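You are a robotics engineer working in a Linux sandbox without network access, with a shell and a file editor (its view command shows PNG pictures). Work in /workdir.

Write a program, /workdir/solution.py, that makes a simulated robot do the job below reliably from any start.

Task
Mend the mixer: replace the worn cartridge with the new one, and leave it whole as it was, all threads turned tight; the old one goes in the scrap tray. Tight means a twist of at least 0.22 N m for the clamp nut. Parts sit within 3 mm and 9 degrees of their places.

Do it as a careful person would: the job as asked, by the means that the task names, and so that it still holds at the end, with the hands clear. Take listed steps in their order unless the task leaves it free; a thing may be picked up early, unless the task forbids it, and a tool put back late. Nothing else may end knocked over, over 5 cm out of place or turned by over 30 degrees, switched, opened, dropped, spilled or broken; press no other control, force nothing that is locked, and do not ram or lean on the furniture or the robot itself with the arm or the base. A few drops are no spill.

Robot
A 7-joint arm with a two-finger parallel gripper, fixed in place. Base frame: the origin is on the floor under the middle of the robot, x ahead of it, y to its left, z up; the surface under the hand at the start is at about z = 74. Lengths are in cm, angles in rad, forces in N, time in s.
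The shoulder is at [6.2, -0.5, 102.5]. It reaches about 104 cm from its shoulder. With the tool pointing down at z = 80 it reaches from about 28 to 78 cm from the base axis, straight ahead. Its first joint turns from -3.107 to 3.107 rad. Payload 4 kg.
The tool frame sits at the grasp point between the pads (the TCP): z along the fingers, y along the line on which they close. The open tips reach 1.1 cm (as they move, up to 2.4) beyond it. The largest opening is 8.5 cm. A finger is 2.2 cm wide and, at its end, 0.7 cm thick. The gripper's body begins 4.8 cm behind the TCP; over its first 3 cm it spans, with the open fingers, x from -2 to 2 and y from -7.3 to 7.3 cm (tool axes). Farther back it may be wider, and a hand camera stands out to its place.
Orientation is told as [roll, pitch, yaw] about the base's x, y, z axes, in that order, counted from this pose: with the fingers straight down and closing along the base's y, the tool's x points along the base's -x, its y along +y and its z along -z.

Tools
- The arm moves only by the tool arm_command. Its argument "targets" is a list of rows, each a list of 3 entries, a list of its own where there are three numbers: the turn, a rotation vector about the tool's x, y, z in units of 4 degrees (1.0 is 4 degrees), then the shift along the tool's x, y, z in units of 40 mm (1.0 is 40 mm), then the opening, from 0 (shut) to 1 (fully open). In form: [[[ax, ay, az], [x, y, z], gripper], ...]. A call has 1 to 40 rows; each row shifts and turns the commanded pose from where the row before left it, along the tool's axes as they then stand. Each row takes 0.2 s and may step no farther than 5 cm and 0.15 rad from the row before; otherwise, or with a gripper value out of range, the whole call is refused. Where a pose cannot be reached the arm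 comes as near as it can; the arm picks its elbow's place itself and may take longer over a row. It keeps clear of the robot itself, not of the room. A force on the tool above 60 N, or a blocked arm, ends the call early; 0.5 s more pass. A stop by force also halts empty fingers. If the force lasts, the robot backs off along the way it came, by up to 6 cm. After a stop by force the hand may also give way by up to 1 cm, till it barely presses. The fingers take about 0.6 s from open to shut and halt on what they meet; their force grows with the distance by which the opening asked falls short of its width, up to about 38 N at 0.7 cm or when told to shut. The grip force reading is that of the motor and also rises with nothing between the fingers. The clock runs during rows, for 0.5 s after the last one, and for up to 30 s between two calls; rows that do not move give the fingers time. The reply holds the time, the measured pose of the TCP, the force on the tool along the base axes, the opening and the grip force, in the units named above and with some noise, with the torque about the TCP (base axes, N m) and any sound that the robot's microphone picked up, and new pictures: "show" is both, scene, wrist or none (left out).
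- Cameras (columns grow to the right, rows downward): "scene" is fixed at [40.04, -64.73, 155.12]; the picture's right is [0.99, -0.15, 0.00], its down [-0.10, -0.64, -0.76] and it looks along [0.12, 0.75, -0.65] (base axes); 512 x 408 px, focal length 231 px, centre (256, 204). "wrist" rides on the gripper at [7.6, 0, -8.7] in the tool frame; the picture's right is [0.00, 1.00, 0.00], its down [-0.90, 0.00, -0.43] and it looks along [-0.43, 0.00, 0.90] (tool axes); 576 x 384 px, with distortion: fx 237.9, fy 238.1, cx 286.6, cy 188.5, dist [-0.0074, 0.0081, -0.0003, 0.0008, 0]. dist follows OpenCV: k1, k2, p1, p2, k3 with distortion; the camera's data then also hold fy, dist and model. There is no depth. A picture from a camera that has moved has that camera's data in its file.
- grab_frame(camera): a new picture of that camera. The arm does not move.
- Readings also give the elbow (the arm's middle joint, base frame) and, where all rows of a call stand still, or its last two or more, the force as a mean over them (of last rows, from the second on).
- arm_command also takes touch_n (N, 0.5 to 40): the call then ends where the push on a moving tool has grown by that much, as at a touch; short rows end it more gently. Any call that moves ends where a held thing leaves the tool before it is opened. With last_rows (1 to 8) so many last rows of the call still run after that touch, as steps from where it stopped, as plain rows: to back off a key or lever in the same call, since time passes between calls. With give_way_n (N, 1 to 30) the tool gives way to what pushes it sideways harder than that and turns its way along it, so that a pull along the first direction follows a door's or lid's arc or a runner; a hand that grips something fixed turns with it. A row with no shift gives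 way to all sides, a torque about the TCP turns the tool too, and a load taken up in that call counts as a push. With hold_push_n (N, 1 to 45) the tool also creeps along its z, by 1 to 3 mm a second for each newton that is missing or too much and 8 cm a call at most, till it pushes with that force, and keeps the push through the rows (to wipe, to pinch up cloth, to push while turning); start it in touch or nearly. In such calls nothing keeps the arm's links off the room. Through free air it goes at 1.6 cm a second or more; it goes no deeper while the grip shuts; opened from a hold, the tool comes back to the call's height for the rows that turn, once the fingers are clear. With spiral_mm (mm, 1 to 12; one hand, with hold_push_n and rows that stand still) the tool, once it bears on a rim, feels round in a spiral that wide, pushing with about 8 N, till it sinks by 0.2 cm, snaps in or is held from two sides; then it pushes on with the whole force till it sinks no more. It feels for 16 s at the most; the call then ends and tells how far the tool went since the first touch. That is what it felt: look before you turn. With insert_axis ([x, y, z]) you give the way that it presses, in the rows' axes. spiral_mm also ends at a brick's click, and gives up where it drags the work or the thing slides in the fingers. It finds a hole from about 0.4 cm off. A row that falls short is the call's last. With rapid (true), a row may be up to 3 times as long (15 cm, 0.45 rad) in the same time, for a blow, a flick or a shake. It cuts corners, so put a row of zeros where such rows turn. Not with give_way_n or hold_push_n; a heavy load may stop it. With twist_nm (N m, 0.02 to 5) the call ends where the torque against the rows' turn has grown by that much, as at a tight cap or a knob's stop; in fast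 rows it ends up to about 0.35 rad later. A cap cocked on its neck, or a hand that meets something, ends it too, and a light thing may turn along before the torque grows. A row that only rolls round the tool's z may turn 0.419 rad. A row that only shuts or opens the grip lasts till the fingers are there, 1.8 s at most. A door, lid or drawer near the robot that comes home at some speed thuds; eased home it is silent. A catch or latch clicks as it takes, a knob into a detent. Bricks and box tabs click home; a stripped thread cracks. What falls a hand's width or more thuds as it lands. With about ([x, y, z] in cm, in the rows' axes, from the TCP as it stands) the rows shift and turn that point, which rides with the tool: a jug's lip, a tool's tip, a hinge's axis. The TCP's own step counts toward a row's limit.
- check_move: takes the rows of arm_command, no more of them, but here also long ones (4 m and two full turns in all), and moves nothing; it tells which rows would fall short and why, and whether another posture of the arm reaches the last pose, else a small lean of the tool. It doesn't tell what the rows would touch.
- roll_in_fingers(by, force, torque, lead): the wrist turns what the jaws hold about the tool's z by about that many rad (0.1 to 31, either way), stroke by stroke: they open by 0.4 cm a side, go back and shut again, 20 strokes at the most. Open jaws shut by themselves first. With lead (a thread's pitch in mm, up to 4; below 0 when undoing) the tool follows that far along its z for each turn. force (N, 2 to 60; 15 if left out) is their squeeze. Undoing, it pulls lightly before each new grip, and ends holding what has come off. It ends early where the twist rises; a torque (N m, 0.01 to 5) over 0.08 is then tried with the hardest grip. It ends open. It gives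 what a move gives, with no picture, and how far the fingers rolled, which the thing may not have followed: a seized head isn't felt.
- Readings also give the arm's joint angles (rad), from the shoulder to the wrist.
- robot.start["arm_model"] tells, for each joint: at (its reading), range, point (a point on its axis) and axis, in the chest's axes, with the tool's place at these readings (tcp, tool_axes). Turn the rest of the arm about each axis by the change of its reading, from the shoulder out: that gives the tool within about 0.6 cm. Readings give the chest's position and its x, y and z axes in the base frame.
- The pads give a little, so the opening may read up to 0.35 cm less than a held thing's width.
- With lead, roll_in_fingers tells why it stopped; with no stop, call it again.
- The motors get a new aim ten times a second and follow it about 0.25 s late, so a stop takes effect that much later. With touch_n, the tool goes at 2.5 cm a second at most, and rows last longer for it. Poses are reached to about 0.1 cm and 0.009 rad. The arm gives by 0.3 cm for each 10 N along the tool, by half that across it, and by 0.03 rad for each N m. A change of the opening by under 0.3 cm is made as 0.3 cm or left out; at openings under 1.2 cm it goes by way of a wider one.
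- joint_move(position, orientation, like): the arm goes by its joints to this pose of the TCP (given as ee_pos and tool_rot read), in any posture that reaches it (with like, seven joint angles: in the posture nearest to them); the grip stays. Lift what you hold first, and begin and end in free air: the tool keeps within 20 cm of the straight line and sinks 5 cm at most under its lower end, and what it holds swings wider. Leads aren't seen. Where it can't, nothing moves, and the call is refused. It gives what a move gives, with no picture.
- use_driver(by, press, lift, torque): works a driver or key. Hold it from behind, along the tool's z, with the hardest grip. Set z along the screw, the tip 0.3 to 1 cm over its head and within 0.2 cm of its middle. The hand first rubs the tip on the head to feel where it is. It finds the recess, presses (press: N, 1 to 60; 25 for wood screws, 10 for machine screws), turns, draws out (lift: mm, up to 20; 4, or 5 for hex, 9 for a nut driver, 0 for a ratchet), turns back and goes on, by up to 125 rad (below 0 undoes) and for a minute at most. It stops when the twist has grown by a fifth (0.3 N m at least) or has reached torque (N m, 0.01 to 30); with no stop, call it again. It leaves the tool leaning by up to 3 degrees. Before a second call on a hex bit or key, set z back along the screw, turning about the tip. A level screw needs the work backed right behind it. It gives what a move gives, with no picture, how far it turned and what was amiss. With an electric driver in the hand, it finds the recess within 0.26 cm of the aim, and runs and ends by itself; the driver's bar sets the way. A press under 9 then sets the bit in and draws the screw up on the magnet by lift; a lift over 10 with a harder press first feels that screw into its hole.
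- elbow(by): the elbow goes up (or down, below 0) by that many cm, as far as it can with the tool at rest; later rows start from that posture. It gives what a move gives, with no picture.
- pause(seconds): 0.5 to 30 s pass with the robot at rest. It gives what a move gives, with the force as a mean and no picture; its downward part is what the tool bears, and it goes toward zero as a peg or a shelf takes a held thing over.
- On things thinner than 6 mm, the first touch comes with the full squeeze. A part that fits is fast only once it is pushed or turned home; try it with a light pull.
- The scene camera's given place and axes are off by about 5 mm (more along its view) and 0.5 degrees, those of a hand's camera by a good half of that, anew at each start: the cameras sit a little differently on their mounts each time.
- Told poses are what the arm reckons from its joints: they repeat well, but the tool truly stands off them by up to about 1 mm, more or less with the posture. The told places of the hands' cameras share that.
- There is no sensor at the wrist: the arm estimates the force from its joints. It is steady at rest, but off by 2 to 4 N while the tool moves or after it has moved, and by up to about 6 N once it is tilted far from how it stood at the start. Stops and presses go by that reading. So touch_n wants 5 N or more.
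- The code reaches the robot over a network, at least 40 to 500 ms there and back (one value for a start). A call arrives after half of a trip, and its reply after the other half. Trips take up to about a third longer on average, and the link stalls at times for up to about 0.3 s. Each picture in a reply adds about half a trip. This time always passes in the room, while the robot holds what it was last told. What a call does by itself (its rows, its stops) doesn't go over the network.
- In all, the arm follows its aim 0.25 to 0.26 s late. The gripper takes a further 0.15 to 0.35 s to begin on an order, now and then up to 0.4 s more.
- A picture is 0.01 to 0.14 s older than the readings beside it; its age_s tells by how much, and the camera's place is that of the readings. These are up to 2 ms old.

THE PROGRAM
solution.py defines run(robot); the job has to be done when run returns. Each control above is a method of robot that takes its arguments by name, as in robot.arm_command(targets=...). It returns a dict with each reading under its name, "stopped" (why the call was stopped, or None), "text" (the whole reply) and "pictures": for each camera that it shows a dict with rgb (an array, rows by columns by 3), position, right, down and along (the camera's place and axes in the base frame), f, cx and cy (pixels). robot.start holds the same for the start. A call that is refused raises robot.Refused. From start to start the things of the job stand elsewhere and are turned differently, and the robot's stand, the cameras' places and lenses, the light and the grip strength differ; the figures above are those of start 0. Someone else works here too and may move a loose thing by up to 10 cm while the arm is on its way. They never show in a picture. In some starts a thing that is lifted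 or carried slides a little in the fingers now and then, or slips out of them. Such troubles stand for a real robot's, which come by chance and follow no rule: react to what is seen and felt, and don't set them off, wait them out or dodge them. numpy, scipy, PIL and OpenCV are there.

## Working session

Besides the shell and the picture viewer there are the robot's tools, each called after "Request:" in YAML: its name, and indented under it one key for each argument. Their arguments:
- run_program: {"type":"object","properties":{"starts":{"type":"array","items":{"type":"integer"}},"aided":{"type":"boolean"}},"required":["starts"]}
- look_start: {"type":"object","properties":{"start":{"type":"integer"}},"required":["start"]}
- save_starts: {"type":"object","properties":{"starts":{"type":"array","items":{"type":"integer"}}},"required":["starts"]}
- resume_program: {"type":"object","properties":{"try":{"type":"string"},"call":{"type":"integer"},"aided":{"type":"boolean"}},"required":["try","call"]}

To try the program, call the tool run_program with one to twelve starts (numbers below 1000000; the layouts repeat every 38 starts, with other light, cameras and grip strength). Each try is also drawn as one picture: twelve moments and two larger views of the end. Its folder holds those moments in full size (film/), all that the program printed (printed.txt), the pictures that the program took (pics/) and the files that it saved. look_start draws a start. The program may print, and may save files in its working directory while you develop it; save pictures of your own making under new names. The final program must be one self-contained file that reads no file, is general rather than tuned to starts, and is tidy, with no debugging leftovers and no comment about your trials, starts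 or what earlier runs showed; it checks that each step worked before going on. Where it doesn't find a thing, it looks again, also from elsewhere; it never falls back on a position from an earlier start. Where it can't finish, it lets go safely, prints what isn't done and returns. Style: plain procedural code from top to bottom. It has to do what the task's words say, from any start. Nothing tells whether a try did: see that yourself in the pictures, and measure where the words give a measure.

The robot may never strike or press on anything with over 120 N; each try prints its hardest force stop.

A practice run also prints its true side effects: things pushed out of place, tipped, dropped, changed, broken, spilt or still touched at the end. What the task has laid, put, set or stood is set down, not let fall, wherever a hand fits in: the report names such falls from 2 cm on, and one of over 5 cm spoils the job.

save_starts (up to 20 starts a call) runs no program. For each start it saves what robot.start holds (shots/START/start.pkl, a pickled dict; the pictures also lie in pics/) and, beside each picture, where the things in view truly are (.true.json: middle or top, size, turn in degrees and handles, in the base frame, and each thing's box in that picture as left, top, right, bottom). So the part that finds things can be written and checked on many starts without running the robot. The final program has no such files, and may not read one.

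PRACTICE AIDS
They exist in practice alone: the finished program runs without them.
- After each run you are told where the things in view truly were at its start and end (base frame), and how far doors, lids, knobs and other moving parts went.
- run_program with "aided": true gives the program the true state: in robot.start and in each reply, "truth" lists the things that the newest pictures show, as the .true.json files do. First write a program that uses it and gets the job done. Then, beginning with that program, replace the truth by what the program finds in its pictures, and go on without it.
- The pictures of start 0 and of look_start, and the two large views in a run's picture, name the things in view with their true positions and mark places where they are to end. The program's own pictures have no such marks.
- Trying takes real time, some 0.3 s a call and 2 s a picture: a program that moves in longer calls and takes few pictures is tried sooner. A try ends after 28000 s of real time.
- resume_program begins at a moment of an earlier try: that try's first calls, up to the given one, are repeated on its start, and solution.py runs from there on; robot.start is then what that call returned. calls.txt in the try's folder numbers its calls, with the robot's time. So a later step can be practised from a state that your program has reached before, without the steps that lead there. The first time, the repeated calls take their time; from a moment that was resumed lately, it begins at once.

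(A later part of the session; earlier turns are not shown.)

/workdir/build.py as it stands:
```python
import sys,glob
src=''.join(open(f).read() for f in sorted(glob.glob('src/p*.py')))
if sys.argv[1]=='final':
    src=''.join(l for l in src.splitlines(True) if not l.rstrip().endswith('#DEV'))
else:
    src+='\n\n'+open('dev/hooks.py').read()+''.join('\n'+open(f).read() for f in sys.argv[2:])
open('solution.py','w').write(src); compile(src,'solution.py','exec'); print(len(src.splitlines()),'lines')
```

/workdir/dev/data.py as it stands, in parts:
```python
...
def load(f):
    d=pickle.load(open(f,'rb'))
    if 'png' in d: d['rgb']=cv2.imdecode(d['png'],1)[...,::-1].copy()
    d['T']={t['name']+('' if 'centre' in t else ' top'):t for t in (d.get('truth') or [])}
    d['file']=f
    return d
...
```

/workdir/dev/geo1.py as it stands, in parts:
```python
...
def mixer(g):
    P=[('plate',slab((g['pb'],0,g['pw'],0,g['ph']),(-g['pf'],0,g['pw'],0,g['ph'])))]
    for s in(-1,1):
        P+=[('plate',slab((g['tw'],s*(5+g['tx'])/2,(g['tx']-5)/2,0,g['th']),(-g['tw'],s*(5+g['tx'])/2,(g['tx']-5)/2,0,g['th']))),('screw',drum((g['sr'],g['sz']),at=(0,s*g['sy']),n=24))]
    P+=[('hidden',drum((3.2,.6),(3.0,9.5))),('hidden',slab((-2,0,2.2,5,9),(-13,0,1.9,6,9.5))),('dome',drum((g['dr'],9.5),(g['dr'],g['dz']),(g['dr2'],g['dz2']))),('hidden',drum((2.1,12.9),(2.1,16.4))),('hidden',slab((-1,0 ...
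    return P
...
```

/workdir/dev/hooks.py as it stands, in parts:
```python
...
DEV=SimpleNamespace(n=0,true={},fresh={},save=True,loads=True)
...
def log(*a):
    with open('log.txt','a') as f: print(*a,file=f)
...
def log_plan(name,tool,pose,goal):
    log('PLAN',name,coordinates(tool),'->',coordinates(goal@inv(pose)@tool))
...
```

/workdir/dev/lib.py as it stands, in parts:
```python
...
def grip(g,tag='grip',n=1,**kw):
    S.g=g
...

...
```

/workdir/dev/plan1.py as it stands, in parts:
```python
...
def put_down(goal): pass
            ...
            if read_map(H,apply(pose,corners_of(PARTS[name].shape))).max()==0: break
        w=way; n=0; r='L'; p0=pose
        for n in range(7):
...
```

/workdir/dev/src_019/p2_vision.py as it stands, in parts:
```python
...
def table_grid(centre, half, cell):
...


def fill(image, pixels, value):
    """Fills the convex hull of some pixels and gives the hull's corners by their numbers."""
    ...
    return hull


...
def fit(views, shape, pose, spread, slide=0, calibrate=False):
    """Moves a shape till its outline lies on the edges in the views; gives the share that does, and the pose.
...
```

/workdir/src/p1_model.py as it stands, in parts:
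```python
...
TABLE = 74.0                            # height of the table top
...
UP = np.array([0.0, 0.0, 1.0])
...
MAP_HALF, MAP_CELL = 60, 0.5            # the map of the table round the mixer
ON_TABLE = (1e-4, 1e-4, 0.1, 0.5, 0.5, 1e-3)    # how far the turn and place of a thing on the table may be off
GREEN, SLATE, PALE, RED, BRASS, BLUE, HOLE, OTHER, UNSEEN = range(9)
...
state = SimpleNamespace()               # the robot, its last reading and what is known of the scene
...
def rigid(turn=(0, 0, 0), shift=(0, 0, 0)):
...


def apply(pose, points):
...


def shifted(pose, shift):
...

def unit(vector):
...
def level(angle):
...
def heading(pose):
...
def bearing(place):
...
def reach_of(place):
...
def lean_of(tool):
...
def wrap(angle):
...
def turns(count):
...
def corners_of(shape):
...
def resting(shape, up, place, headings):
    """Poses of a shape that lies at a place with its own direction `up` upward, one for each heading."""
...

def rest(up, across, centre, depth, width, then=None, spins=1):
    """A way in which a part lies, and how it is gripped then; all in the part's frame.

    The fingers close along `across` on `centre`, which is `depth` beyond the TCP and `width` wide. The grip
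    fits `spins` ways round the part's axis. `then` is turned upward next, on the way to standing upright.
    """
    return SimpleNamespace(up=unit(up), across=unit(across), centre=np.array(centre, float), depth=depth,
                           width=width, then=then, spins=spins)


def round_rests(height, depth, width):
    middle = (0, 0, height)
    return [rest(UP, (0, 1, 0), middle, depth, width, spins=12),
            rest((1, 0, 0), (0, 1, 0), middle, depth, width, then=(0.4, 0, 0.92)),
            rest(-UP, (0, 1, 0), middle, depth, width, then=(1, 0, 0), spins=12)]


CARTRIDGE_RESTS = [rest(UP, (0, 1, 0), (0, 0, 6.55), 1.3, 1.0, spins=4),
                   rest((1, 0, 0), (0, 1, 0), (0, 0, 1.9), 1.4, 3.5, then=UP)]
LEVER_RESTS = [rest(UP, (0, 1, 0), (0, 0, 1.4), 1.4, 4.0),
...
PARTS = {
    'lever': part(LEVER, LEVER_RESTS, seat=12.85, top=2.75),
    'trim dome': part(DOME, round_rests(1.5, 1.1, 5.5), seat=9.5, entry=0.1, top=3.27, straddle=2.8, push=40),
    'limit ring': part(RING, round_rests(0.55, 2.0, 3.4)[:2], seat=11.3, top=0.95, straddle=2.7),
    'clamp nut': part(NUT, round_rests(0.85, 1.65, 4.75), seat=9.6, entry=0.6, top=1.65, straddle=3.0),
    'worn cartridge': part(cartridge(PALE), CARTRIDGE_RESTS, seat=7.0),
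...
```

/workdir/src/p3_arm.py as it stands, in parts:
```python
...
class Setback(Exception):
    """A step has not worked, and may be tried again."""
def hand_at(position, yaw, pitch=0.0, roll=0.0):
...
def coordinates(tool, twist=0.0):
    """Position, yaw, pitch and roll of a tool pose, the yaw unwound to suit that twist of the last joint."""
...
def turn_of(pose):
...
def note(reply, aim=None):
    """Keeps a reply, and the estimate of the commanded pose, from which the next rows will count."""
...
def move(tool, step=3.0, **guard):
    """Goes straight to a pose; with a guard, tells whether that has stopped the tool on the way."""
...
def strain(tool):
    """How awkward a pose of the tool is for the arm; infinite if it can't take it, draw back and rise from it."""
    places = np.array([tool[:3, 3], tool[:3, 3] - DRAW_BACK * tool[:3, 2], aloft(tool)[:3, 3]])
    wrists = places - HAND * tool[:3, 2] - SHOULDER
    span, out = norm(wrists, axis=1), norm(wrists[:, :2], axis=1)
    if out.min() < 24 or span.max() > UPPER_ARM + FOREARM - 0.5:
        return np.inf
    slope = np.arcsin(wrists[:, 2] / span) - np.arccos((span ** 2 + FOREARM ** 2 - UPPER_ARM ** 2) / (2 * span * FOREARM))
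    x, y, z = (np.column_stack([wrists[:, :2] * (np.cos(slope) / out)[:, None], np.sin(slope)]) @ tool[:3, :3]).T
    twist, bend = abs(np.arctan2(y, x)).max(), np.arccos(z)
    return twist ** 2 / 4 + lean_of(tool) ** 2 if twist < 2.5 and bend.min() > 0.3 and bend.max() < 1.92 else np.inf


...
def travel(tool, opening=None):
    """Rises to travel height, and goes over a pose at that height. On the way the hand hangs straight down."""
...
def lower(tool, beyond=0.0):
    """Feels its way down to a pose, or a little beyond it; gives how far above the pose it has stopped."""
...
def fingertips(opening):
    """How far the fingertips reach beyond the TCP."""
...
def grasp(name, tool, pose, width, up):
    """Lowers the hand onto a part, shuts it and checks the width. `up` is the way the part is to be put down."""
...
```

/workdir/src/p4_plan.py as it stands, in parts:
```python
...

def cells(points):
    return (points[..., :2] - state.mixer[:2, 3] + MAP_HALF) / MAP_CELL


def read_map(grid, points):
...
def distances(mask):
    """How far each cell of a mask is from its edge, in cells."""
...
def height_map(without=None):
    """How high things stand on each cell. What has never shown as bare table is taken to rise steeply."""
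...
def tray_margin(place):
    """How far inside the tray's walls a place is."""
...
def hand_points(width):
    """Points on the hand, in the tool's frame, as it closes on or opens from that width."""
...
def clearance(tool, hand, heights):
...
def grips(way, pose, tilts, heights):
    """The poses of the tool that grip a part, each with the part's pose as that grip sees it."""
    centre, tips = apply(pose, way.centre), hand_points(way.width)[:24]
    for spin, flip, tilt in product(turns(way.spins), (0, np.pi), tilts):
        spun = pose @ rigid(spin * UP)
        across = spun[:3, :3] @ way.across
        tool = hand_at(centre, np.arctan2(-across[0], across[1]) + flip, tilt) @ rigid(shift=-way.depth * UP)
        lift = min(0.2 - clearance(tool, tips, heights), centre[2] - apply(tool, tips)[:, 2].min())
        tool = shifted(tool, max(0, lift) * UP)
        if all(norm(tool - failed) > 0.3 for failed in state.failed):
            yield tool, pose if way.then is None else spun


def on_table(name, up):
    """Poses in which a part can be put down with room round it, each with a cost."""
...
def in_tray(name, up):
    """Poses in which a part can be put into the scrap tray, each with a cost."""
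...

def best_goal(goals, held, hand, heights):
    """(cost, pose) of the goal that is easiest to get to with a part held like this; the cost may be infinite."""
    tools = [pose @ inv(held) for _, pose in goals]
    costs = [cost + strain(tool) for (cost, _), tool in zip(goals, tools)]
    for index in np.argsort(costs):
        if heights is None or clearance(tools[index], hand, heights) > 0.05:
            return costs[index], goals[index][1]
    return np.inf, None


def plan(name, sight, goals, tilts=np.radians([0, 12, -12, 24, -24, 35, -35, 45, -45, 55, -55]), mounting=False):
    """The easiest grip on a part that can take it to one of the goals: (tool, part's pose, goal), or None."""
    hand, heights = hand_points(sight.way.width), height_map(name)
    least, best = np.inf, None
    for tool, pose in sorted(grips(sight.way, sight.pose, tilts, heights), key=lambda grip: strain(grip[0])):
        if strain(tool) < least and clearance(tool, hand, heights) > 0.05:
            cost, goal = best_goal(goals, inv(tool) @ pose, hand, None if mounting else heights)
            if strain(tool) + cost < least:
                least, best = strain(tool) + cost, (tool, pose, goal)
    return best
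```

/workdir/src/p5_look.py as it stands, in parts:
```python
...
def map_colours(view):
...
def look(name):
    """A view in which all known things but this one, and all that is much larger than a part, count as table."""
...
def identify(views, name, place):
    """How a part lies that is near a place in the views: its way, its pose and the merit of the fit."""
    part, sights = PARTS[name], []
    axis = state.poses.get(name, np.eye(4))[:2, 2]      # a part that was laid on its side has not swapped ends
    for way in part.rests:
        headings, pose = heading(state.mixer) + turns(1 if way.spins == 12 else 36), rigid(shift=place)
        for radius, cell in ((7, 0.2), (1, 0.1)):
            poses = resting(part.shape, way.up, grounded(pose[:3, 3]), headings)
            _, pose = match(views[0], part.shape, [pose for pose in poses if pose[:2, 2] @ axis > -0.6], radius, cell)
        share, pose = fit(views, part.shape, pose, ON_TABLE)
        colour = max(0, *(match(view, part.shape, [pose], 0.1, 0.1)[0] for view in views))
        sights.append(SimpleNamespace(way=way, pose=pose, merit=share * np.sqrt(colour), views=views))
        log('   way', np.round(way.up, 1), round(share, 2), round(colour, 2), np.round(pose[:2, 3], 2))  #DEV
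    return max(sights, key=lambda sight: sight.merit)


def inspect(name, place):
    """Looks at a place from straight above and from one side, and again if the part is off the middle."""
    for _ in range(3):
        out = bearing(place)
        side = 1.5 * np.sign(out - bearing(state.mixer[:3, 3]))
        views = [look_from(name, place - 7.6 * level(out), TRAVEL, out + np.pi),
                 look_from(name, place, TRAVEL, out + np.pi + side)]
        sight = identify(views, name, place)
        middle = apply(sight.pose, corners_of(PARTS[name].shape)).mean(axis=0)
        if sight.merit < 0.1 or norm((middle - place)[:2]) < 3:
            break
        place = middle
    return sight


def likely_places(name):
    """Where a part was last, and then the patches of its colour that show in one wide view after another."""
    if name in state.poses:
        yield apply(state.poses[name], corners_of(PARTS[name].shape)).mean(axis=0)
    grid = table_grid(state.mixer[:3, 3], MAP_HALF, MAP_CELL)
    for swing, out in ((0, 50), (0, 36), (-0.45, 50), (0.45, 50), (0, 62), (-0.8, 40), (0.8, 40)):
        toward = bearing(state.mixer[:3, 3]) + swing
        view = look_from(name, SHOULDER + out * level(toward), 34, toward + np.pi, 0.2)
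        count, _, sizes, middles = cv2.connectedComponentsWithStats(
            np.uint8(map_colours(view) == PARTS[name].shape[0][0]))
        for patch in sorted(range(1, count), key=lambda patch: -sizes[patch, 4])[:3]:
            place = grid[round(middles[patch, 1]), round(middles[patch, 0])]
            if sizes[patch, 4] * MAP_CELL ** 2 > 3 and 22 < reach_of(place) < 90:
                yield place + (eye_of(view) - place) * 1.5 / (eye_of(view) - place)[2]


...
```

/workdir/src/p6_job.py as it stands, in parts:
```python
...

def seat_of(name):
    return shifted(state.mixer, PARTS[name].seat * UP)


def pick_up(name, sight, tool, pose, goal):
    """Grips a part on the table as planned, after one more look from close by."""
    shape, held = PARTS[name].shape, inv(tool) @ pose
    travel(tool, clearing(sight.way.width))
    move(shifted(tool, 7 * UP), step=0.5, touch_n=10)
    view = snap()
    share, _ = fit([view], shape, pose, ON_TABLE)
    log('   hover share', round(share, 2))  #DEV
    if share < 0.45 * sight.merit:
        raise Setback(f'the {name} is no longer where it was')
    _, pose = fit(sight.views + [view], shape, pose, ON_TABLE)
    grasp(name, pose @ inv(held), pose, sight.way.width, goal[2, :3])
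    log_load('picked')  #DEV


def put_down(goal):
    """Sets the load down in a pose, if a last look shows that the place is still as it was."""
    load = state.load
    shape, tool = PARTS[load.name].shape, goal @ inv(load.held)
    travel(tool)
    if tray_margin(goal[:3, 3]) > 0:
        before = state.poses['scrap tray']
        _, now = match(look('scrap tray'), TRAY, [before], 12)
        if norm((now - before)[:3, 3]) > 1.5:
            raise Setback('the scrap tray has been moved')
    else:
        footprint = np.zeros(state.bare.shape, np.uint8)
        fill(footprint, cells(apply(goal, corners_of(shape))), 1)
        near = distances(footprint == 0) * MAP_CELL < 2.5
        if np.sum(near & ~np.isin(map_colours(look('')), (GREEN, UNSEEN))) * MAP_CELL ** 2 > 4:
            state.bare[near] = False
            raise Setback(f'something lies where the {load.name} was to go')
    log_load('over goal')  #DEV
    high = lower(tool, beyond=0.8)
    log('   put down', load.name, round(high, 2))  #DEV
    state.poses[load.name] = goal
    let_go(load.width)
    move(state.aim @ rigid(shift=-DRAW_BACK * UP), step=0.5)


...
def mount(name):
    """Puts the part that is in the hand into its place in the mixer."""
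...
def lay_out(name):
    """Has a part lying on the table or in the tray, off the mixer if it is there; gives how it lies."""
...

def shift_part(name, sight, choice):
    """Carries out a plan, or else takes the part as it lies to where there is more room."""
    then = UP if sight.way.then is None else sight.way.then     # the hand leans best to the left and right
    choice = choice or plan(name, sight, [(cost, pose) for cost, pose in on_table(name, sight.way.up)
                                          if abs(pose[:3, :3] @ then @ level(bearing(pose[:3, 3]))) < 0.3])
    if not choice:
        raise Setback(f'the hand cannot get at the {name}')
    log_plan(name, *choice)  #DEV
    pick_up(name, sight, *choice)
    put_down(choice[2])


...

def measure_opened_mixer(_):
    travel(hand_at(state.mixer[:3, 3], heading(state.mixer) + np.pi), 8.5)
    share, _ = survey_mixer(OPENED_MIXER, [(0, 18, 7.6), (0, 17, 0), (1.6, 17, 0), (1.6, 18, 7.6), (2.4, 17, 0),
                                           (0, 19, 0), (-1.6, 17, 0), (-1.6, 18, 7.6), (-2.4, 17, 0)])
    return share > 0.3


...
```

```bash
cd /workdir && cat > dev/plan2.py <<'E'
import glob,numpy as np,time,sys
exec(''.join(l for f in sorted(glob.glob('src/p*.py')) for l in open(f) if '#DEV' not in l))
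np.set_printoptions(precision=2,suppress=True,linewidth=200)
state.mixer=rigid(shift=(67.5,9,74)); state.failed=[]
g=table_grid(state.mixer[:3,3],MAP_HALF,MAP_CELL)
state.bare=(g[...,0]>38)&(g[...,0]<state.mixer[0,3]+16)&(abs(g[...,1]-state.mixer[1,3])<45)
state.poses={'scrap tray':shifted(state.mixer,(-2,-30,0))}
name='lever'
for wi in (3,4,1):
  way=PARTS[name].rests[wi]
  for h in turns(12):
    pose=resting(PARTS[name].shape,way.up,np.array([56,-5,74.]),[h])[0]
    H=height_map(name); hand=hand_points(way.width); goals=on_table(name,way.then); o=[]
    for tool,p in grips(way,pose,np.radians([0,12,-12,24,-24,35,-35]),H):
        ok=strain(tool)<9 and clearance(tool,hand,H)>0.05
        if ok:
            held=inv(tool)@p; T=[q@inv(held) for _,q in goals]
            fe=[t for t in T if strain(t)<9]
            o.append('%d:%d/%.1f'%(np.degrees(coordinates(tool)[4]),len(fe),max([clearance(t,hand,H) for t in fe] or [-9])))
    print(wi,round(np.degrees(h)),len(goals),*o)
E
python dev/plan2.py
```

```text
3 0 404 0:221/0.6 -11:208/0.1 -24:205/-0.7 -35:178/-1.5
3 30 404 -11:189/1.2 -24:211/1.5 -35:216/1.6 0:221/0.6 12:221/1.2 -11:208/0.1 23:215/1.5 -23:205/-0.7 -35:178/-1.5
3 60 404 0:176/0.6 12:164/0.1 -11:189/1.2 23:157/-0.7 -23:211/1.5 -35:216/1.6 0:221/0.6 12:221/1.2 -11:208/0.1 24:215/1.5 -24:205/-0.7
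3 90 404 0:176/0.6 11:164/0.1 -11:189/1.2 24:157/-0.7 -24:211/1.5 35:146/-1.5 -35:216/1.6 0:221/0.6 12:221/1.2 -11:208/0.1 24:215/1.5 -23:205/-0.7 35:198/1.6 -35:178/-1.5
3 120 404 0:176/0.6 12:164/0.1 -11:189/1.2 23:157/-0.7 -23:211/1.5 34:146/-1.5 -34:216/1.6 0:221/0.6 12:221/1.2 -11:208/0.1 -23:205/-0.7 -34:178/-1.5
3 150 404 0:176/0.6 12:164/0.1 -11:189/1.2 -24:211/1.5 -35:178/-1.5
3 180 404 0:176/0.6 12:164/0.1 -11:189/1.2
3 210 404 0:176/0.6 12:164/0.1 -11:189/1.2 24:157/-0.7 -24:211/1.5 -11:208/0.1 -23:205/-0.7 -35:178/-1.5
3 240 404 12:164/0.1 23:157/-0.7 35:146/-1.5 0:221/0.6 12:221/1.2 -11:208/0.1 24:215/1.5 -24:205/-0.7 -35:178/-1.5
3 270 404 24:157/-0.7 35:146/-1.5 0:221/0.6 11:221/1.2 -11:208/0.1 -24:205/-0.7 -35:178/-1.5
3 300 404 0:176/0.6 12:164/0.1 23:157/-0.7 0:221/0.6 12:221/1.2 -11:208/0.1 -24:205/-0.7 -34:178/-1.5
3 330 404 -11:189/1.2 -35:216/1.6 0:221/0.6 12:221/1.2 -12:208/0.1 -23:205/-0.7 -35:178/-1.5
4 0 402 0:208/0.6 -11:195/0.1 -24:187/-0.7 -35:176/-1.5
4 30 402 0:208/0.6 12:205/1.2 -11:195/0.1 24:203/1.5 -24:187/-0.7 -35:176/-1.5 0:165/0.6 -11:179/1.2 -24:193/1.5 -35:195/1.6
4 60 402 0:208/0.6 12:205/1.2 -11:195/0.1 24:203/1.5 -24:187/-0.7 34:179/1.6 -34:176/-1.5 0:165/0.6 12:153/0.1 -11:179/1.2 23:147/-0.7 -23:193/1.5 34:141/-1.5 -34:195/1.6
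4 90 402 0:208/0.6 12:205/1.2 -11:195/0.1 23:203/1.5 -23:187/-0.7 34:179/1.6 -34:176/-1.5 0:165/0.6 12:153/0.1 -11:179/1.2 23:147/-0.7 -23:193/1.5 34:141/-1.5 -34:195/1.6
4 120 402 0:208/0.6 12:205/1.2 -12:195/0.1 -24:187/-0.7 0:165/0.6 12:153/0.1 -12:179/1.2 24:147/-0.7 -24:193/1.5 35:141/-1.5 -35:195/1.6
4 150 402 -35:176/-1.5 0:165/0.6 12:153/0.1 -11:179/1.2 -24:193/1.5
4 180 402 0:165/0.6 12:153/0.1 -11:179/1.2 -24:193/1.5
4 210 402 -11:195/0.1 -35:176/-1.5 11:153/0.1
4 240 402 0:208/0.6 12:205/1.2 -11:195/0.1 -23:187/-0.7 -34:176/-1.5 12:153/0.1 23:147/-0.7 35:141/-1.5
4 270 402 0:208/0.6 11:205/1.2 -11:195/0.1 -23:187/-0.7 -35:176/-1.5 0:165/0.6 12:153/0.1 24:147/-0.7 35:141/-1.5
4 300 402 0:208/0.6 12:205/1.2 -12:195/0.1 24:203/1.5 -23:187/-0.7 -34:176/-1.5 0:165/0.6 11:153/0.1 -11:179/1.2 -23:193/1.5
4 330 402 0:208/0.6 -11:195/0.1 -23:187/-0.7 -35:176/-1.5 -35:195/1.6
1 0 397 0:271/0.4 12:314/0.6 -11:237/0.3 -23:220/-0.6
1 30 397 -12:245/0.6 -23:287/0.8 -35:316/0.7 0:271/0.4 11:314/0.6 -11:237/0.3 24:304/0.8 -23:220/-0.6 -35:195/-3.1
1 60 397 0:175/0.4 12:89/0.3 -11:245/0.6 23:41/0.3 -23:287/0.8 -35:316/0.7 0:271/0.4 12:314/0.6 -11:237/0.3 23:304/0.8 34:284/0.7
1 90 397 0:175/0.4 11:89/0.3 -11:245/0.6 23:41/0.3 -23:287/0.8 35:23/0.3 -35:316/0.7 0:271/0.4 11:314/0.6 -11:237/0.3 23:304/0.8 35:284/0.7
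1 120 397 0:175/0.4 12:89/0.3 -11:245/0.6 24:41/0.3 -24:287/0.8 35:23/0.3 -35:316/0.7 0:271/0.4 12:314/0.6 -11:237/0.3 -23:220/-0.6 -34:195/-3.1
1 150 397 0:175/0.4 12:89/0.3 -12:245/0.6 -23:287/0.8 -35:195/-3.1
1 180 397 0:175/0.4 12:89/0.3 -11:245/0.6 -23:287/0.8
1 210 397 0:175/0.4 12:89/0.3 -11:245/0.6 24:41/0.3 -24:287/0.8 -11:237/0.3 -24:220/-0.6 -35:195/-3.1
1 240 397 0:175/0.4 12:89/0.3 24:41/0.3 35:23/0.3 0:271/0.4 12:314/0.6 -12:237/0.3 23:304/0.8 -23:220/-0.6 -34:195/-3.1
1 270 397 0:175/0.4 11:89/0.3 23:41/0.3 35:23/0.3 0:271/0.4 11:314/0.6 -11:237/0.3 23:304/0.8 -23:220/-0.6 -35:195/-3.1
1 300 397 0:175/0.4 12:89/0.3 -12:245/0.6 -23:287/0.8 -34:316/0.7 0:271/0.4 12:314/0.6 -11:237/0.3 24:304/0.8 -23:220/-0.6 35:284/0.7 -35:195/-3.1
1 330 397 -34:316/0.7 0:271/0.4 11:314/0.6 -11:237/0.3 -23:220/-0.6
```

```bash
cd /workdir && cat > dev/ed.py <<'E'
def sub(f,a,b,n=1):
    s=open(f).read(); assert s.count(a)>=1,(f,a); open(f,'w').write(s.replace(a,b) if n==0 else s.replace(a,b,n))
p1,p2,p3,p4,p5,p6=['src/'+x for x in('p1_model.py','p2_vision.py','p3_arm.py','p4_plan.py','p5_look.py','p6_job.py')]
E
python - <<'E'
exec(open('dev/ed.py').read())
sub(p1,"then=None, spins=1):","then=None, spins=(0,)):")
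sub(p1,"""The grip
    fits `spins` ways round the part's axis.""","""The grip
    also fits at the `spins` about the part's axis.""")
sub(p1,"spins=12)","spins=turns(12))",0)
sub(p1,"spins=4)","spins=turns(4))")
sub(p1,"then=(0.4, 0, 0.92)),","then=(0.4, 0, 0.92), spins=(0, 0.4, -0.4)),")
sub(p1,"1.4, 3.5, then=UP)]","1.4, 3.5, then=UP, spins=(0, 0.4, -0.4))]")
sub(p5,"1 if way.spins == 12 else 36","1 if len(way.spins) == 12 else 36")
sub(p4,"""    for spin, flip, tilt in product(turns(way.spins), (0, np.pi), tilts):
        spun = pose @ rigid(spin * UP)
        across = spun[:3, :3] @ way.across
        tool = hand_at(centre, np.arctan2(-across[0], across[1]) + flip, tilt) @ rigid(shift=-way.depth * UP)
""","""    for spin, side, tilt in product(way.spins, (1, -1), tilts):
        spun = pose @ rigid(spin * UP)
        x, y, z = side * spun[:3, :3] @ way.across
        tool = hand_at(centre, np.arctan2(-x, y), 0, np.arcsin(z)) @ rigid((0, tilt, 0)) @ rigid(shift=-way.depth * UP)
""")
sub(p6,'''    then = UP if sight.way.then is None else sight.way.then     # the hand leans best to the left and right
    choice = choice or plan(name, sight, [(cost, pose) for cost, pose in on_table(name, sight.way.up)
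                                          if abs(pose[:3, :3] @ then @ level(bearing(pose[:3, 3]))) < 0.3])
''','''    choice = choice or plan(name, sight, [goal for goal in on_table(name, sight.way.up) if handy(sight.way, goal[1])])
''')
sub(p4,'''def best_goal(''','''def handy(way, pose):
    """Whether a part points as it will on the mixer or, if it has to be turned over, to the arm's left or right."""
    if way.then is None:
        return abs(wrap(heading(pose) - heading(state.mixer))) < 0.6
    return abs(pose[:3, :3] @ way.then @ level(bearing(pose[:3, 3]))) < 0.3


def best_goal(''')
E
python build.py dev; (timeout 570 python dev/plan1.py 1 30 v > /tmp/a.txt & timeout 570 python dev/plan1.py 2 30 v > /tmp/b.txt; wait); cat /tmp/a.txt /tmp/b.txt
```

```text
1087 lines
lever 0 0 [ -0.2 -15.5] 66 [0.9 0.4 0. ]
lever 0 0 [-16.3  -3.5] 41 [-0.6  0.8  0. ]
lever 0 0 [5.3 8.3] 74 [ 0. -1.  0.]
lever 0 0 [ -8.9 -12.6] 54 [-0.7  0.7  0. ]
lever 0 0 [ -0.8 -13.7] 67 [-0.6 -0.8  0. ]
lever 0 0 [-4.4  8.5] 63 [ 0.1 -1.   0. ]
lever [0. 0. 1.] 0010100101X0001001X100111XX0XX 0.0s
lever 1 0 [ -2.7 -13. ] 54 [-0.8 -0.6  0. ]
lever [0.5 0.  0.9] 1212121112211221211222112X1121 0.1s
lever [-0.1  0.  -1. ] 2322L222LLL23322LL22LLLLL32L2L 1.1s
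lever 3 0 [-17.8   4.4] 54 [ 0.2 -1.   0. ]
lever [ 0.1 -1.   0. ] 21221211X111221221111121121332 0.2s
lever 4 0 [-12.9 -21.3] 56 [0.4 0.9 0. ]
lever 4 0 [-2.6 -7.9] 64 [-0.8 -0.7  0. ]
lever [0.1 1.  0. ] 111211112111112212211X22312X23 0.2s
trim dome [0. 0. 1.] 000000000000000000000000000000 0.0s
trim dome 1 0 [-11.1   7.2] 48 [-0.4  0.9  0. ]
trim dome 1 0 [-18.4  -1.2] 48 [-0.8 -0.5  0. ]
trim dome [1. 0. 0.] 2111111111X1111111111111X11111 0.4s
trim dome [-0. -0. -1.] 222222222222222222222222222222 2.5s
limit ring [0. 0. 1.] 000000000110000100100000000000 0.0s
limit ring 1 0 [ 7.4 -3.7] 74 [0. 1. 0.]
limit ring [1. 0. 0.] 11111111111111121111111111111X 0.4s
clamp nut [0. 0. 1.] 000000000001001000000000000000 0.0s
clamp nut 1 0 [ -5.6 -12.3] 56 [-0.2 -1.   0. ]
clamp nut 1 0 [-10.  -5.] 46 [-0.7 -0.7  0. ]
clamp nut [1. 0. 0.] 121111121X111111111X1121111221 0.5s
clamp nut [-0. -0. -1.] 222222222222223222222222222222 2.5s
new cartridge [0. 0. 1.] 001011000100010000000010000000 0.0s
new cartridge [1. 0. 0.] 212112111221112111111111212211 0.7s
lever 0 0 [-15.9   6.9] 50 [ 0.4 -0.9  0. ]
lever 0 0 [-9.5  8.5] 63 [-0.6  0.8  0. ]
lever 0 0 [-21.7 -20.3] 35 [ 1.  -0.3  0. ]
lever 0 0 [-18.1  -2.6] 38 [-0.9 -0.3  0. ]
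lever [0. 0. 1.] 0X01X001X10001000X010111101010 0.0s
lever 1 0 [-16.4  -3.4] 50 [-1.  -0.3  0. ]
lever 1 0 [-4.7 -9.5] 62 [0.2 1.  0. ]
lever 1 0 [ -0.6 -14.1] 58 [-1.  -0.3  0. ]
lever 1 0 [-21.5  -1.6] 36 [-1.   0.1  0. ]
lever 1 0 [-7.  -8.3] 55 [-0.3 -1.   0. ]
lever 1 0 [ 1.9 18.4] 71 [0.9 0.4 0. ]
lever [0.5 0.  0.9] 1X1211211X21222212X211X22XX121 0.1s
lever 2 0 [ 2.2 10.8] 75 [ 0.9 -0.4 -0.1]
lever 2 0 [-11.5 -16.7] 58 [ 1.  -0.3 -0.1]
lever [-0.1  0.  -1. ] 22222L233L332L23XX222L3232LL32 0.7s
lever [ 0.1 -1.   0. ] 123211222222223132311211211111 0.2s
lever 4 0 [-15.1   4.3] 52 [-0.2  1.   0. ]
lever 4 0 [-17.2   1.6] 49 [ 1.  -0.1  0. ]
lever 4 0 [6.2 6.8] 77 [0.7 0.7 0. ]
lever 4 0 [-10.7   5.4] 48 [-0.4  0.9  0. ]
lever [0.1 1.  0. ] 122X113222X2223122X21223111X12 0.2s
trim dome [0. 0. 1.] 000000010000000000001000000000 0.0s
trim dome [1. 0. 0.] 111111111121111221112111111122 0.5s
trim dome [-0. -0. -1.] 222222222222222222222222222222 2.7s
limit ring [0. 0. 1.] 000001100000000000000000010000 0.0s
limit ring 1 0 [-16.8  -0.2] 42 [ 0.7 -0.7  0. ]
limit ring [1. 0. 0.] 1111121111111211112211111111X1 0.5s
clamp nut [0. 0. 1.] 010000000000000010010000001000 0.0s
clamp nut 1 0 [-9.6  6.3] 57 [ 0.5 -0.9  0. ]
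clamp nut 1 0 [-17.8   3.1] 44 [ 0.7 -0.7  0. ]
clamp nut 1 0 [-16.8   2.2] 45 [-1.   0.1  0. ]
clamp nut [1. 0. 0.] 11111111111111112111111XX1X111 0.4s
clamp nut [-0. -0. -1.] 222222222222222232222222222222 2.3s
new cartridge 0 0 [-10.5  -4.6] 48 [ 0.5 -0.8  0. ]
new cartridge [0. 0. 1.] X00001010000010000000100000000 0.0s
new cartridge [1. 0. 0.] 221212211121111112121112121111 0.8s
```

```bash
cd /workdir && sed -i 's/for wi in (3,4,1):/for wi in (2,):/; s/\[0,12,-12,24,-24,35,-35\]/[35,-35,45,-45,55,-55]/' dev/plan2.py && python dev/plan2.py
```

```text
2 0 407 -34:0/-9.0 -44:0/-9.0
2 30 407 -34:0/-9.0 -34:48/0.8 -44:85/0.9
2 60 407 -34:48/0.8 -44:85/0.9
2 90 407 -44:85/0.9
2 120 407 34:225/-1.1 -34:48/0.8 -44:85/0.9
2 150 407 34:225/-1.1 44:246/0.9 -34:48/0.8 -44:85/0.9
2 180 407 34:225/-1.1 44:246/0.9 54:291/1.0 -34:48/0.8 -44:85/0.9
2 210 407 -34:0/-9.0 -44:0/-9.0 34:0/-9.0 -34:48/0.8
2 240 407 -34:0/-9.0 -44:0/-9.0
2 270 407
2 300 407 -34:0/-9.0 -44:0/-9.0
2 330 407 -34:0/-9.0 -44:0/-9.0
```

```bash
cd /workdir && python - <<'E'
exec(open('dev/ed.py').read())
sub(p3,'''    twist, bend = abs(np.arctan2(y, x)).max(), np.arccos(z)
    return twist ** 2 / 4 + lean_of(tool) ** 2 if twist < 2.5 and bend.min() > 0.3 and bend.max() < 1.92 else np.inf
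''','''    yaw = wrap(heading(tool) - bearing(tool[:3, 3]))
    twist, bend = max(abs(yaw), *abs(yaw + wrap(np.arctan2(y, x) - yaw))), np.arccos(z)
    return twist ** 2 / 4 + lean_of(tool) ** 2 if twist < 2.7 and bend.min() > 0.3 and bend.max() < 1.92 else np.inf
''')
s=open(p4).read()
a=s.index('def handy('); b=s.index('def best_goal(')
s=s[:a]+s[b:]
a=s.index('def plan(')
s=s[:a]+'''def plan(name, way, pose, goals, tilts=TILTS):
    """The easiest grip on a part that can take it to one of the goals, or None."""
    hand, heights = hand_points(way.width), height_map(name)
    least, best = np.inf, None
    for tool, seen in sorted(grips(way, pose, tilts, heights), key=lambda grip: strain(grip[0])):
        if strain(tool) < least and clearance(tool, hand, heights) > 0.05:
            cost, goal = best_goal(goals, inv(tool) @ seen, hand, heights)
            if strain(tool) + cost < least:
                least, best = strain(tool) + cost, SimpleNamespace(tool=tool, pose=seen, goal=goal)
    return best


def plan_onward(name, way, pose):
    """The plan that takes an upright part to its place, or turns any other toward upright; or None."""
    if way.then is not None:
        return plan(name, way, pose, on_table(name, way.then))
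    if name == 'worn cartridge':
        return plan(name, way, pose, in_tray(name, UP))
    return plan(name, way, pose, [(0, seat_of(name))], tilts=[0])


def plan_shift(name, way, pose):
    """The plan that takes a part, as it lies, to a place and heading from which it can go onward; or None."""
    goals = on_table(name, way.up)
    while (choice := plan(name, way, pose, goals)) and not plan_onward(name, way, choice.goal):
        goals = [(cost, goal) for cost, goal in goals if norm((goal - choice.goal) / [1, 1, 1, 15]) > 0.6]
    return choice


def plan_push(name, pose):
    """The tool's poses for a push with the shut fingers that gives a part most room, or None."""
    points, hand, heights = apply(pose, corners_of(PARTS[name].shape)), hand_points(0), height_map(name)
    middle, room = points.mean(axis=0), distances(heights == 0)
    for toward in sorted(map(level, turns(12)), key=lambda toward: -read_map(room, points + 5 * toward).min()):
        behind = max((middle - points) @ toward) + 2
        for tilt, yaw in product((0, 0.35, -0.35), turns(12)):
            tool = hand_at([*middle[:2], TABLE + 0.6], yaw, tilt) @ rigid(shift=-fingertips(0) * UP)
            path = [shifted(tool, along * toward) for along in np.linspace(-behind, 3, 5)]
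            if all(strain(tool) < np.inf and clearance(tool, hand, heights) > 0.05 for tool in path):
                return path
    return None
'''
s=s.replace("if heights is None or clearance(tools[index], hand, heights) > 0.05:","if goals[index][1][2, 3] > TABLE + 6 or clearance(tools[index], hand, heights) > 0.05:")
open(p4,'w').write(s)
E
grep -n "def best_goal" -A10 src/p4_plan.py
```

```text
100:def best_goal(goals, held, hand, heights):
101-    """(cost, pose) of the goal that is easiest to get to with a part held like this; the cost may be infinite."""
102-    tools = [pose @ inv(held) for _, pose in goals]
103-    costs = [cost + strain(tool) for (cost, _), tool in zip(goals, tools)]
104-    for index in np.argsort(costs):
105-        if goals[index][1][2, 3] > TABLE + 6 or clearance(tools[index], hand, heights) > 0.05:
106-            return costs[index], goals[index][1]
107-    return np.inf, None
108-
109-
110-def plan(name, way, pose, goals, tilts=TILTS):
```

```bash
cd /workdir && python - <<'E'
exec(open('dev/ed.py').read())
sub(p4,"if goals[index][1][2, 3] > TABLE + 6 or clearance(tools[index], hand, heights) > 0.05:","if heights is None or clearance(tools[index], hand, heights) > 0.05:")
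sub(p4,'''def plan(name, way, pose, goals, tilts=TILTS):
    """The easiest grip on a part that can take it to one of the goals, or None."""
''','''def plan(name, way, pose, goals, mounting=False):
    """The easiest grip on a part that can take it to one of the goals, or None."""
    tilts = [0] if mounting else np.radians([0, 12, -12, 24, -24, 35, -35, 45, -45, 55, -55])
''')
sub(p4,"best_goal(goals, inv(tool) @ seen, hand, heights)","best_goal(goals, inv(tool) @ seen, hand, None if mounting else heights)")
sub(p4,'''    """The plan that takes an upright part to its place, or turns any other toward upright; or None."""
    if way.then is not None:
        return plan(name, way, pose, on_table(name, way.then))
    if name == 'worn cartridge':
        return plan(name, way, pose, in_tray(name, UP))
    return plan(name, way, pose, [(0, seat_of(name))], tilts=[0])
''','''    """The plan that takes a part to where it belongs, or turns it toward upright first; or None."""
    if name == 'worn cartridge':
        return plan(name, way, pose, in_tray(name, way.up))
    if way.then is not None:
        return plan(name, way, pose, on_table(name, way.then))
    return plan(name, way, pose, [(0, seat_of(name))], mounting=True)
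''')
sub(p4,'''def cells(points):''','''def seat_of(name):
    return shifted(state.mixer, PARTS[name].seat * UP)


def cells(points):''')
sub(p6,'''def seat_of(name):
    return shifted(state.mixer, PARTS[name].seat * UP)


def pick_up(name, sight, tool, pose, goal):
    """Grips a part on the table as planned, after one more look from close by."""
    shape, held = PARTS[name].shape, inv(tool) @ pose
''','''def pick_up(name, sight, choice):
    """Grips a part on the table as planned, after one more look from close by."""
    shape, tool, pose = PARTS[name].shape, choice.tool, choice.pose
    log_plan(name, tool, pose, choice.goal)  #DEV
''')
sub(p6,'''    _, pose = fit(sight.views + [view], shape, pose, ON_TABLE)
    grasp(name, pose @ inv(held), pose, sight.way.width, goal[2, :3])
''','''    _, better = fit(sight.views + [view], shape, pose, ON_TABLE)
    grasp(name, better @ inv(pose) @ tool, better, sight.way.width, choice.goal[2, :3])
''')
sub(p6,'''    high = lower(tool, beyond=0.8)
    log('   put down', load.name, round(high, 2))  #DEV
''','''    high = lower(tool, beyond=0.8)
    log('   put down', load.name, round(high, 2))  #DEV
    if high > 1.5:
        state.bare[near] = False
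        raise Setback(f'the {load.name} meets something on the way down')
''')
sub(p6,'''    travel(tool)
    if tray_margin(goal[:3, 3]) > 0:''','''    footprint = np.zeros(state.bare.shape, np.uint8)
    fill(footprint, cells(apply(goal, corners_of(shape))), 1)
    near = distances(footprint == 0) * MAP_CELL < 2.5
    travel(tool)
    if tray_margin(goal[:3, 3]) > 0:''')
sub(p6,'''    else:
        footprint = np.zeros(state.bare.shape, np.uint8)
        fill(footprint, cells(apply(goal, corners_of(shape))), 1)
        near = distances(footprint == 0) * MAP_CELL < 2.5
        if np.sum(near & ~np.isin(map_colours(look('')), (GREEN, UNSEEN))) * MAP_CELL ** 2 > 4:
            state.bare[near] = False
            raise Setback(f'something lies where the {load.name} was to go')
''','''    elif np.sum(near & ~np.isin(map_colours(look('')), (GREEN, UNSEEN))) * MAP_CELL ** 2 > 4:
        state.bare[near] = False
        raise Setback(f'something lies where the {load.name} was to go')
''')
s=open(p6).read()
a=s.index('def shift_part('); b=s.index('def measure_opened_mixer(')
s=s[:a]+'''def make_room(name, sight):
    """Takes a part to where the hand has room for it, or pushes it out if it can't be gripped where it is."""
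    if choice := plan_shift(name, sight.way, sight.pose):
        pick_up(name, sight, choice)
        put_down(choice.goal)
    elif path := plan_push(name, sight.pose):
        log('PUSH', name, coordinates(path[0]), path[-1][:3, 3])  #DEV
        travel(path[0], 0)
        if lower(path[0]) < 0.5:
            move(path[-1], step=0.3, touch_n=10)
    else:
        raise Setback(f'the hand cannot get at the {name}')


def scrap(name):
    lay_out('scrap tray')
    sight = lay_out(name)
    if tray_margin(middle_of(name, sight.pose)) > 1.5:
        return True
    if choice := plan_onward(name, sight.way, sight.pose):
        pick_up(name, sight, choice)
        put_down(choice.goal)
    else:
        make_room(name, sight)
    return False


def install(name):
    sight = lay_out(name)
    choice = plan_onward(name, sight.way, sight.pose)
    if not choice:
        make_room(name, sight)
        return False
    pick_up(name, sight, choice)
    if sight.way.then is not None:
        put_down(choice.goal)
        return False
    mount(name)
    return True


'''+s[b:]
open(p6,'w').write(s)
sub(p4,'''def cells(points):''','''def middle_of(name, pose):
    return apply(pose, corners_of(PARTS[name].shape)).mean(axis=0)


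def cells(points):''')
sub(p5,"middle = apply(sight.pose, corners_of(PARTS[name].shape)).mean(axis=0)","middle = middle_of(name, sight.pose)")
sub(p5,"yield apply(state.poses[name], corners_of(PARTS[name].shape)).mean(axis=0)","yield middle_of(name, state.poses[name])")
s=open('dev/plan1.py').read()
a=s.index("            try:"); b=s.index("            cands=")
s=s[:a]+'''            c=plan_onward(name,w,pose)
            if c and w.then is None: r=str(n)+'p'*pushed; break
            c=c or plan_shift(name,w,pose)
            if not c:
                path=plan_push(name,pose)
                if path: pose=shifted(pose,4*unit(path[-1][:3,3]-path[0][:3,3])); pushed+=1; continue
                r='X'
                if len(sys.argv)>3: print(name,wi,n,np.round(pose[:2,3]-state.mixer[:2,3],1),round(reach_of(pose[:3,3])),np.round(pose[:3,:3]@w.across,1))
                break
            goal=c.goal
'''+s[b:]
s=s.replace("w=way; n=0;","pushed=0; w=way; n=0;")
open('dev/plan1.py','w').write(s)
E
python build.py dev; (timeout 570 python dev/plan1.py 1 30 v > /tmp/a.txt 2>&1 & timeout 570 python dev/plan1.py 2 30 v > /tmp/b.txt 2>&1; wait); cat /tmp/a.txt /tmp/b.txt
```

```text
1126 lines
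lever 0 0 [5.3 8.3] 74 [ 0. -1.  0.]
lever [0. 0. 1.] 00101001002p00010013pp000101X1p02p3pp 0.1s
lever [0.5 0.  0.9] 12121111122112212112221123p1121 0.2s
lever [-0.1  0.  -1. ] 2322322233323322342234p4p3332324 0.7s
lever [ 0.1 -1.   0. ] 112211213pp121211221111121121332 0.3s
lever [0.1 1.  0. ] 1112111121111112121115ppp223125pp23 0.4s
trim dome [0. 0. 1.] 000000000000000000000000000000 0.0s
trim dome [1. 0. 0.] 21111111112p11111111111112p11111 0.5s
trim dome [-0. -0. -1.] 222222222222222222222222222222 2.9s
limit ring [0. 0. 1.] 000000000100000100100000000000 0.0s
limit ring 1 0 [ 7.4 -3.7] 74 [0. 1. 0.]
limit ring [1. 0. 0.] 11111111111111121111111111111X 0.5s
clamp nut [0. 0. 1.] 000000000001001000000000000000 0.0s
clamp nut 1 1 [-6. -5.] 50 [-0.7 -0.7  0. ]
clamp nut [1. 0. 0.] 1211111212p111111111X1121111221 0.5s
clamp nut [-0. -0. -1.] 222222222222223222222222222222 3.0s
new cartridge [0. 0. 1.] 001011000100010000000010000000 0.0s
new cartridge [1. 0. 0.] 212112111221112111111111212211 1.1s
lever [0. 0. 1.] 02p011p000L100010002p010111101000 0.1s
lever [0.5 0.  0.9] 13p11111113pp212222123p211L223pp2p121 0.2s
lever 2 1 [5.7 8.8] 77 [ 0.9 -0.4 -0.1]
lever [-0.1  0.  -1. ] 2222232334332323X3p222432323322 0.7s
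lever [ 0.1 -1.   0. ] 113211222222223132311211111111 0.3s
lever 4 0 [-17.2   1.6] 49 [ 1.  -0.1  0. ]
lever 4 0 [6.2 6.8] 77 [0.7 0.7 0. ]
lever [0.1 1.  0. ] 1223p113212X2223122X112221113p12 0.3s
trim dome [0. 0. 1.] 000000010000000000001000000000 0.0s
trim dome [1. 0. 0.] 111111111121111221112111111112 0.6s
trim dome [-0. -0. -1.] 222222222222222222222222222222 3.1s
limit ring [0. 0. 1.] 000001100000000000000000010000 0.0s
limit ring [1. 0. 0.] 11111211111112111122111111112p1 0.5s
clamp nut [0. 0. 1.] 010000000000000010010000001000 0.0s
clamp nut 1 0 [-16.8   2.2] 45 [-1.   0.1  0. ]
clamp nut [1. 0. 0.] 111111111111111121111113pp2p1X111 0.4s
clamp nut [-0. -0. -1.] 222222222222222232222222222222 2.7s
new cartridge 0 0 [-10.5  -4.6] 48 [ 0.5 -0.8  0. ]
new cartridge [0. 0. 1.] X00001010000010000000100000000 0.0s
new cartridge [1. 0. 0.] 221212211121111112121112221111 1.1s
```

```bash
cd /workdir && cat > dev/x_slip.py <<'E'
# experiment: the hand lets go at random points of its carries
_command=command
def command(steps, aim, **options):
    if not hasattr(DEV,'rng'):
        DEV.rng=np.random.default_rng(int(abs(state.robot.start['ee_pos'][1])*100)+SEED); DEV.drops={}; DEV.loads=False
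    load=state.load
    length=sum(norm(s[:3,3]) for s in steps)
    if load and DEV.drops.get(load.name,0)<2 and len(steps)>1 and DEV.rng.random()<length/170:
        DEV.drops[load.name]=DEV.drops.get(load.name,0)+1
        k=DEV.rng.integers(1,len(steps))
        rows=[[list(np.degrees(turn_of(s))/4),list(s[:3,3]/4),(0 if i<k else min(load.width+1.2,8.5))/8.5] for i,s in enumerate(steps[:k+3])]
        note(state.robot.arm_command(targets=rows,**options))
        note(state.robot.pause(seconds=3))
        state.opening=min(load.width+1.2,8.5)
        log('DROP',load.name,np.round(np.array(state.reading['ee_pos'])-state.mixer[:3,3],1),'w',state.reading['width'])
        state.load=None
        raise Setback(f'the {load.name} was let go (test)')
    return _command(steps, aim, **options)
SEED=0
E
python build.py dev dev/x_slip.py
```

```text
1146 lines
```

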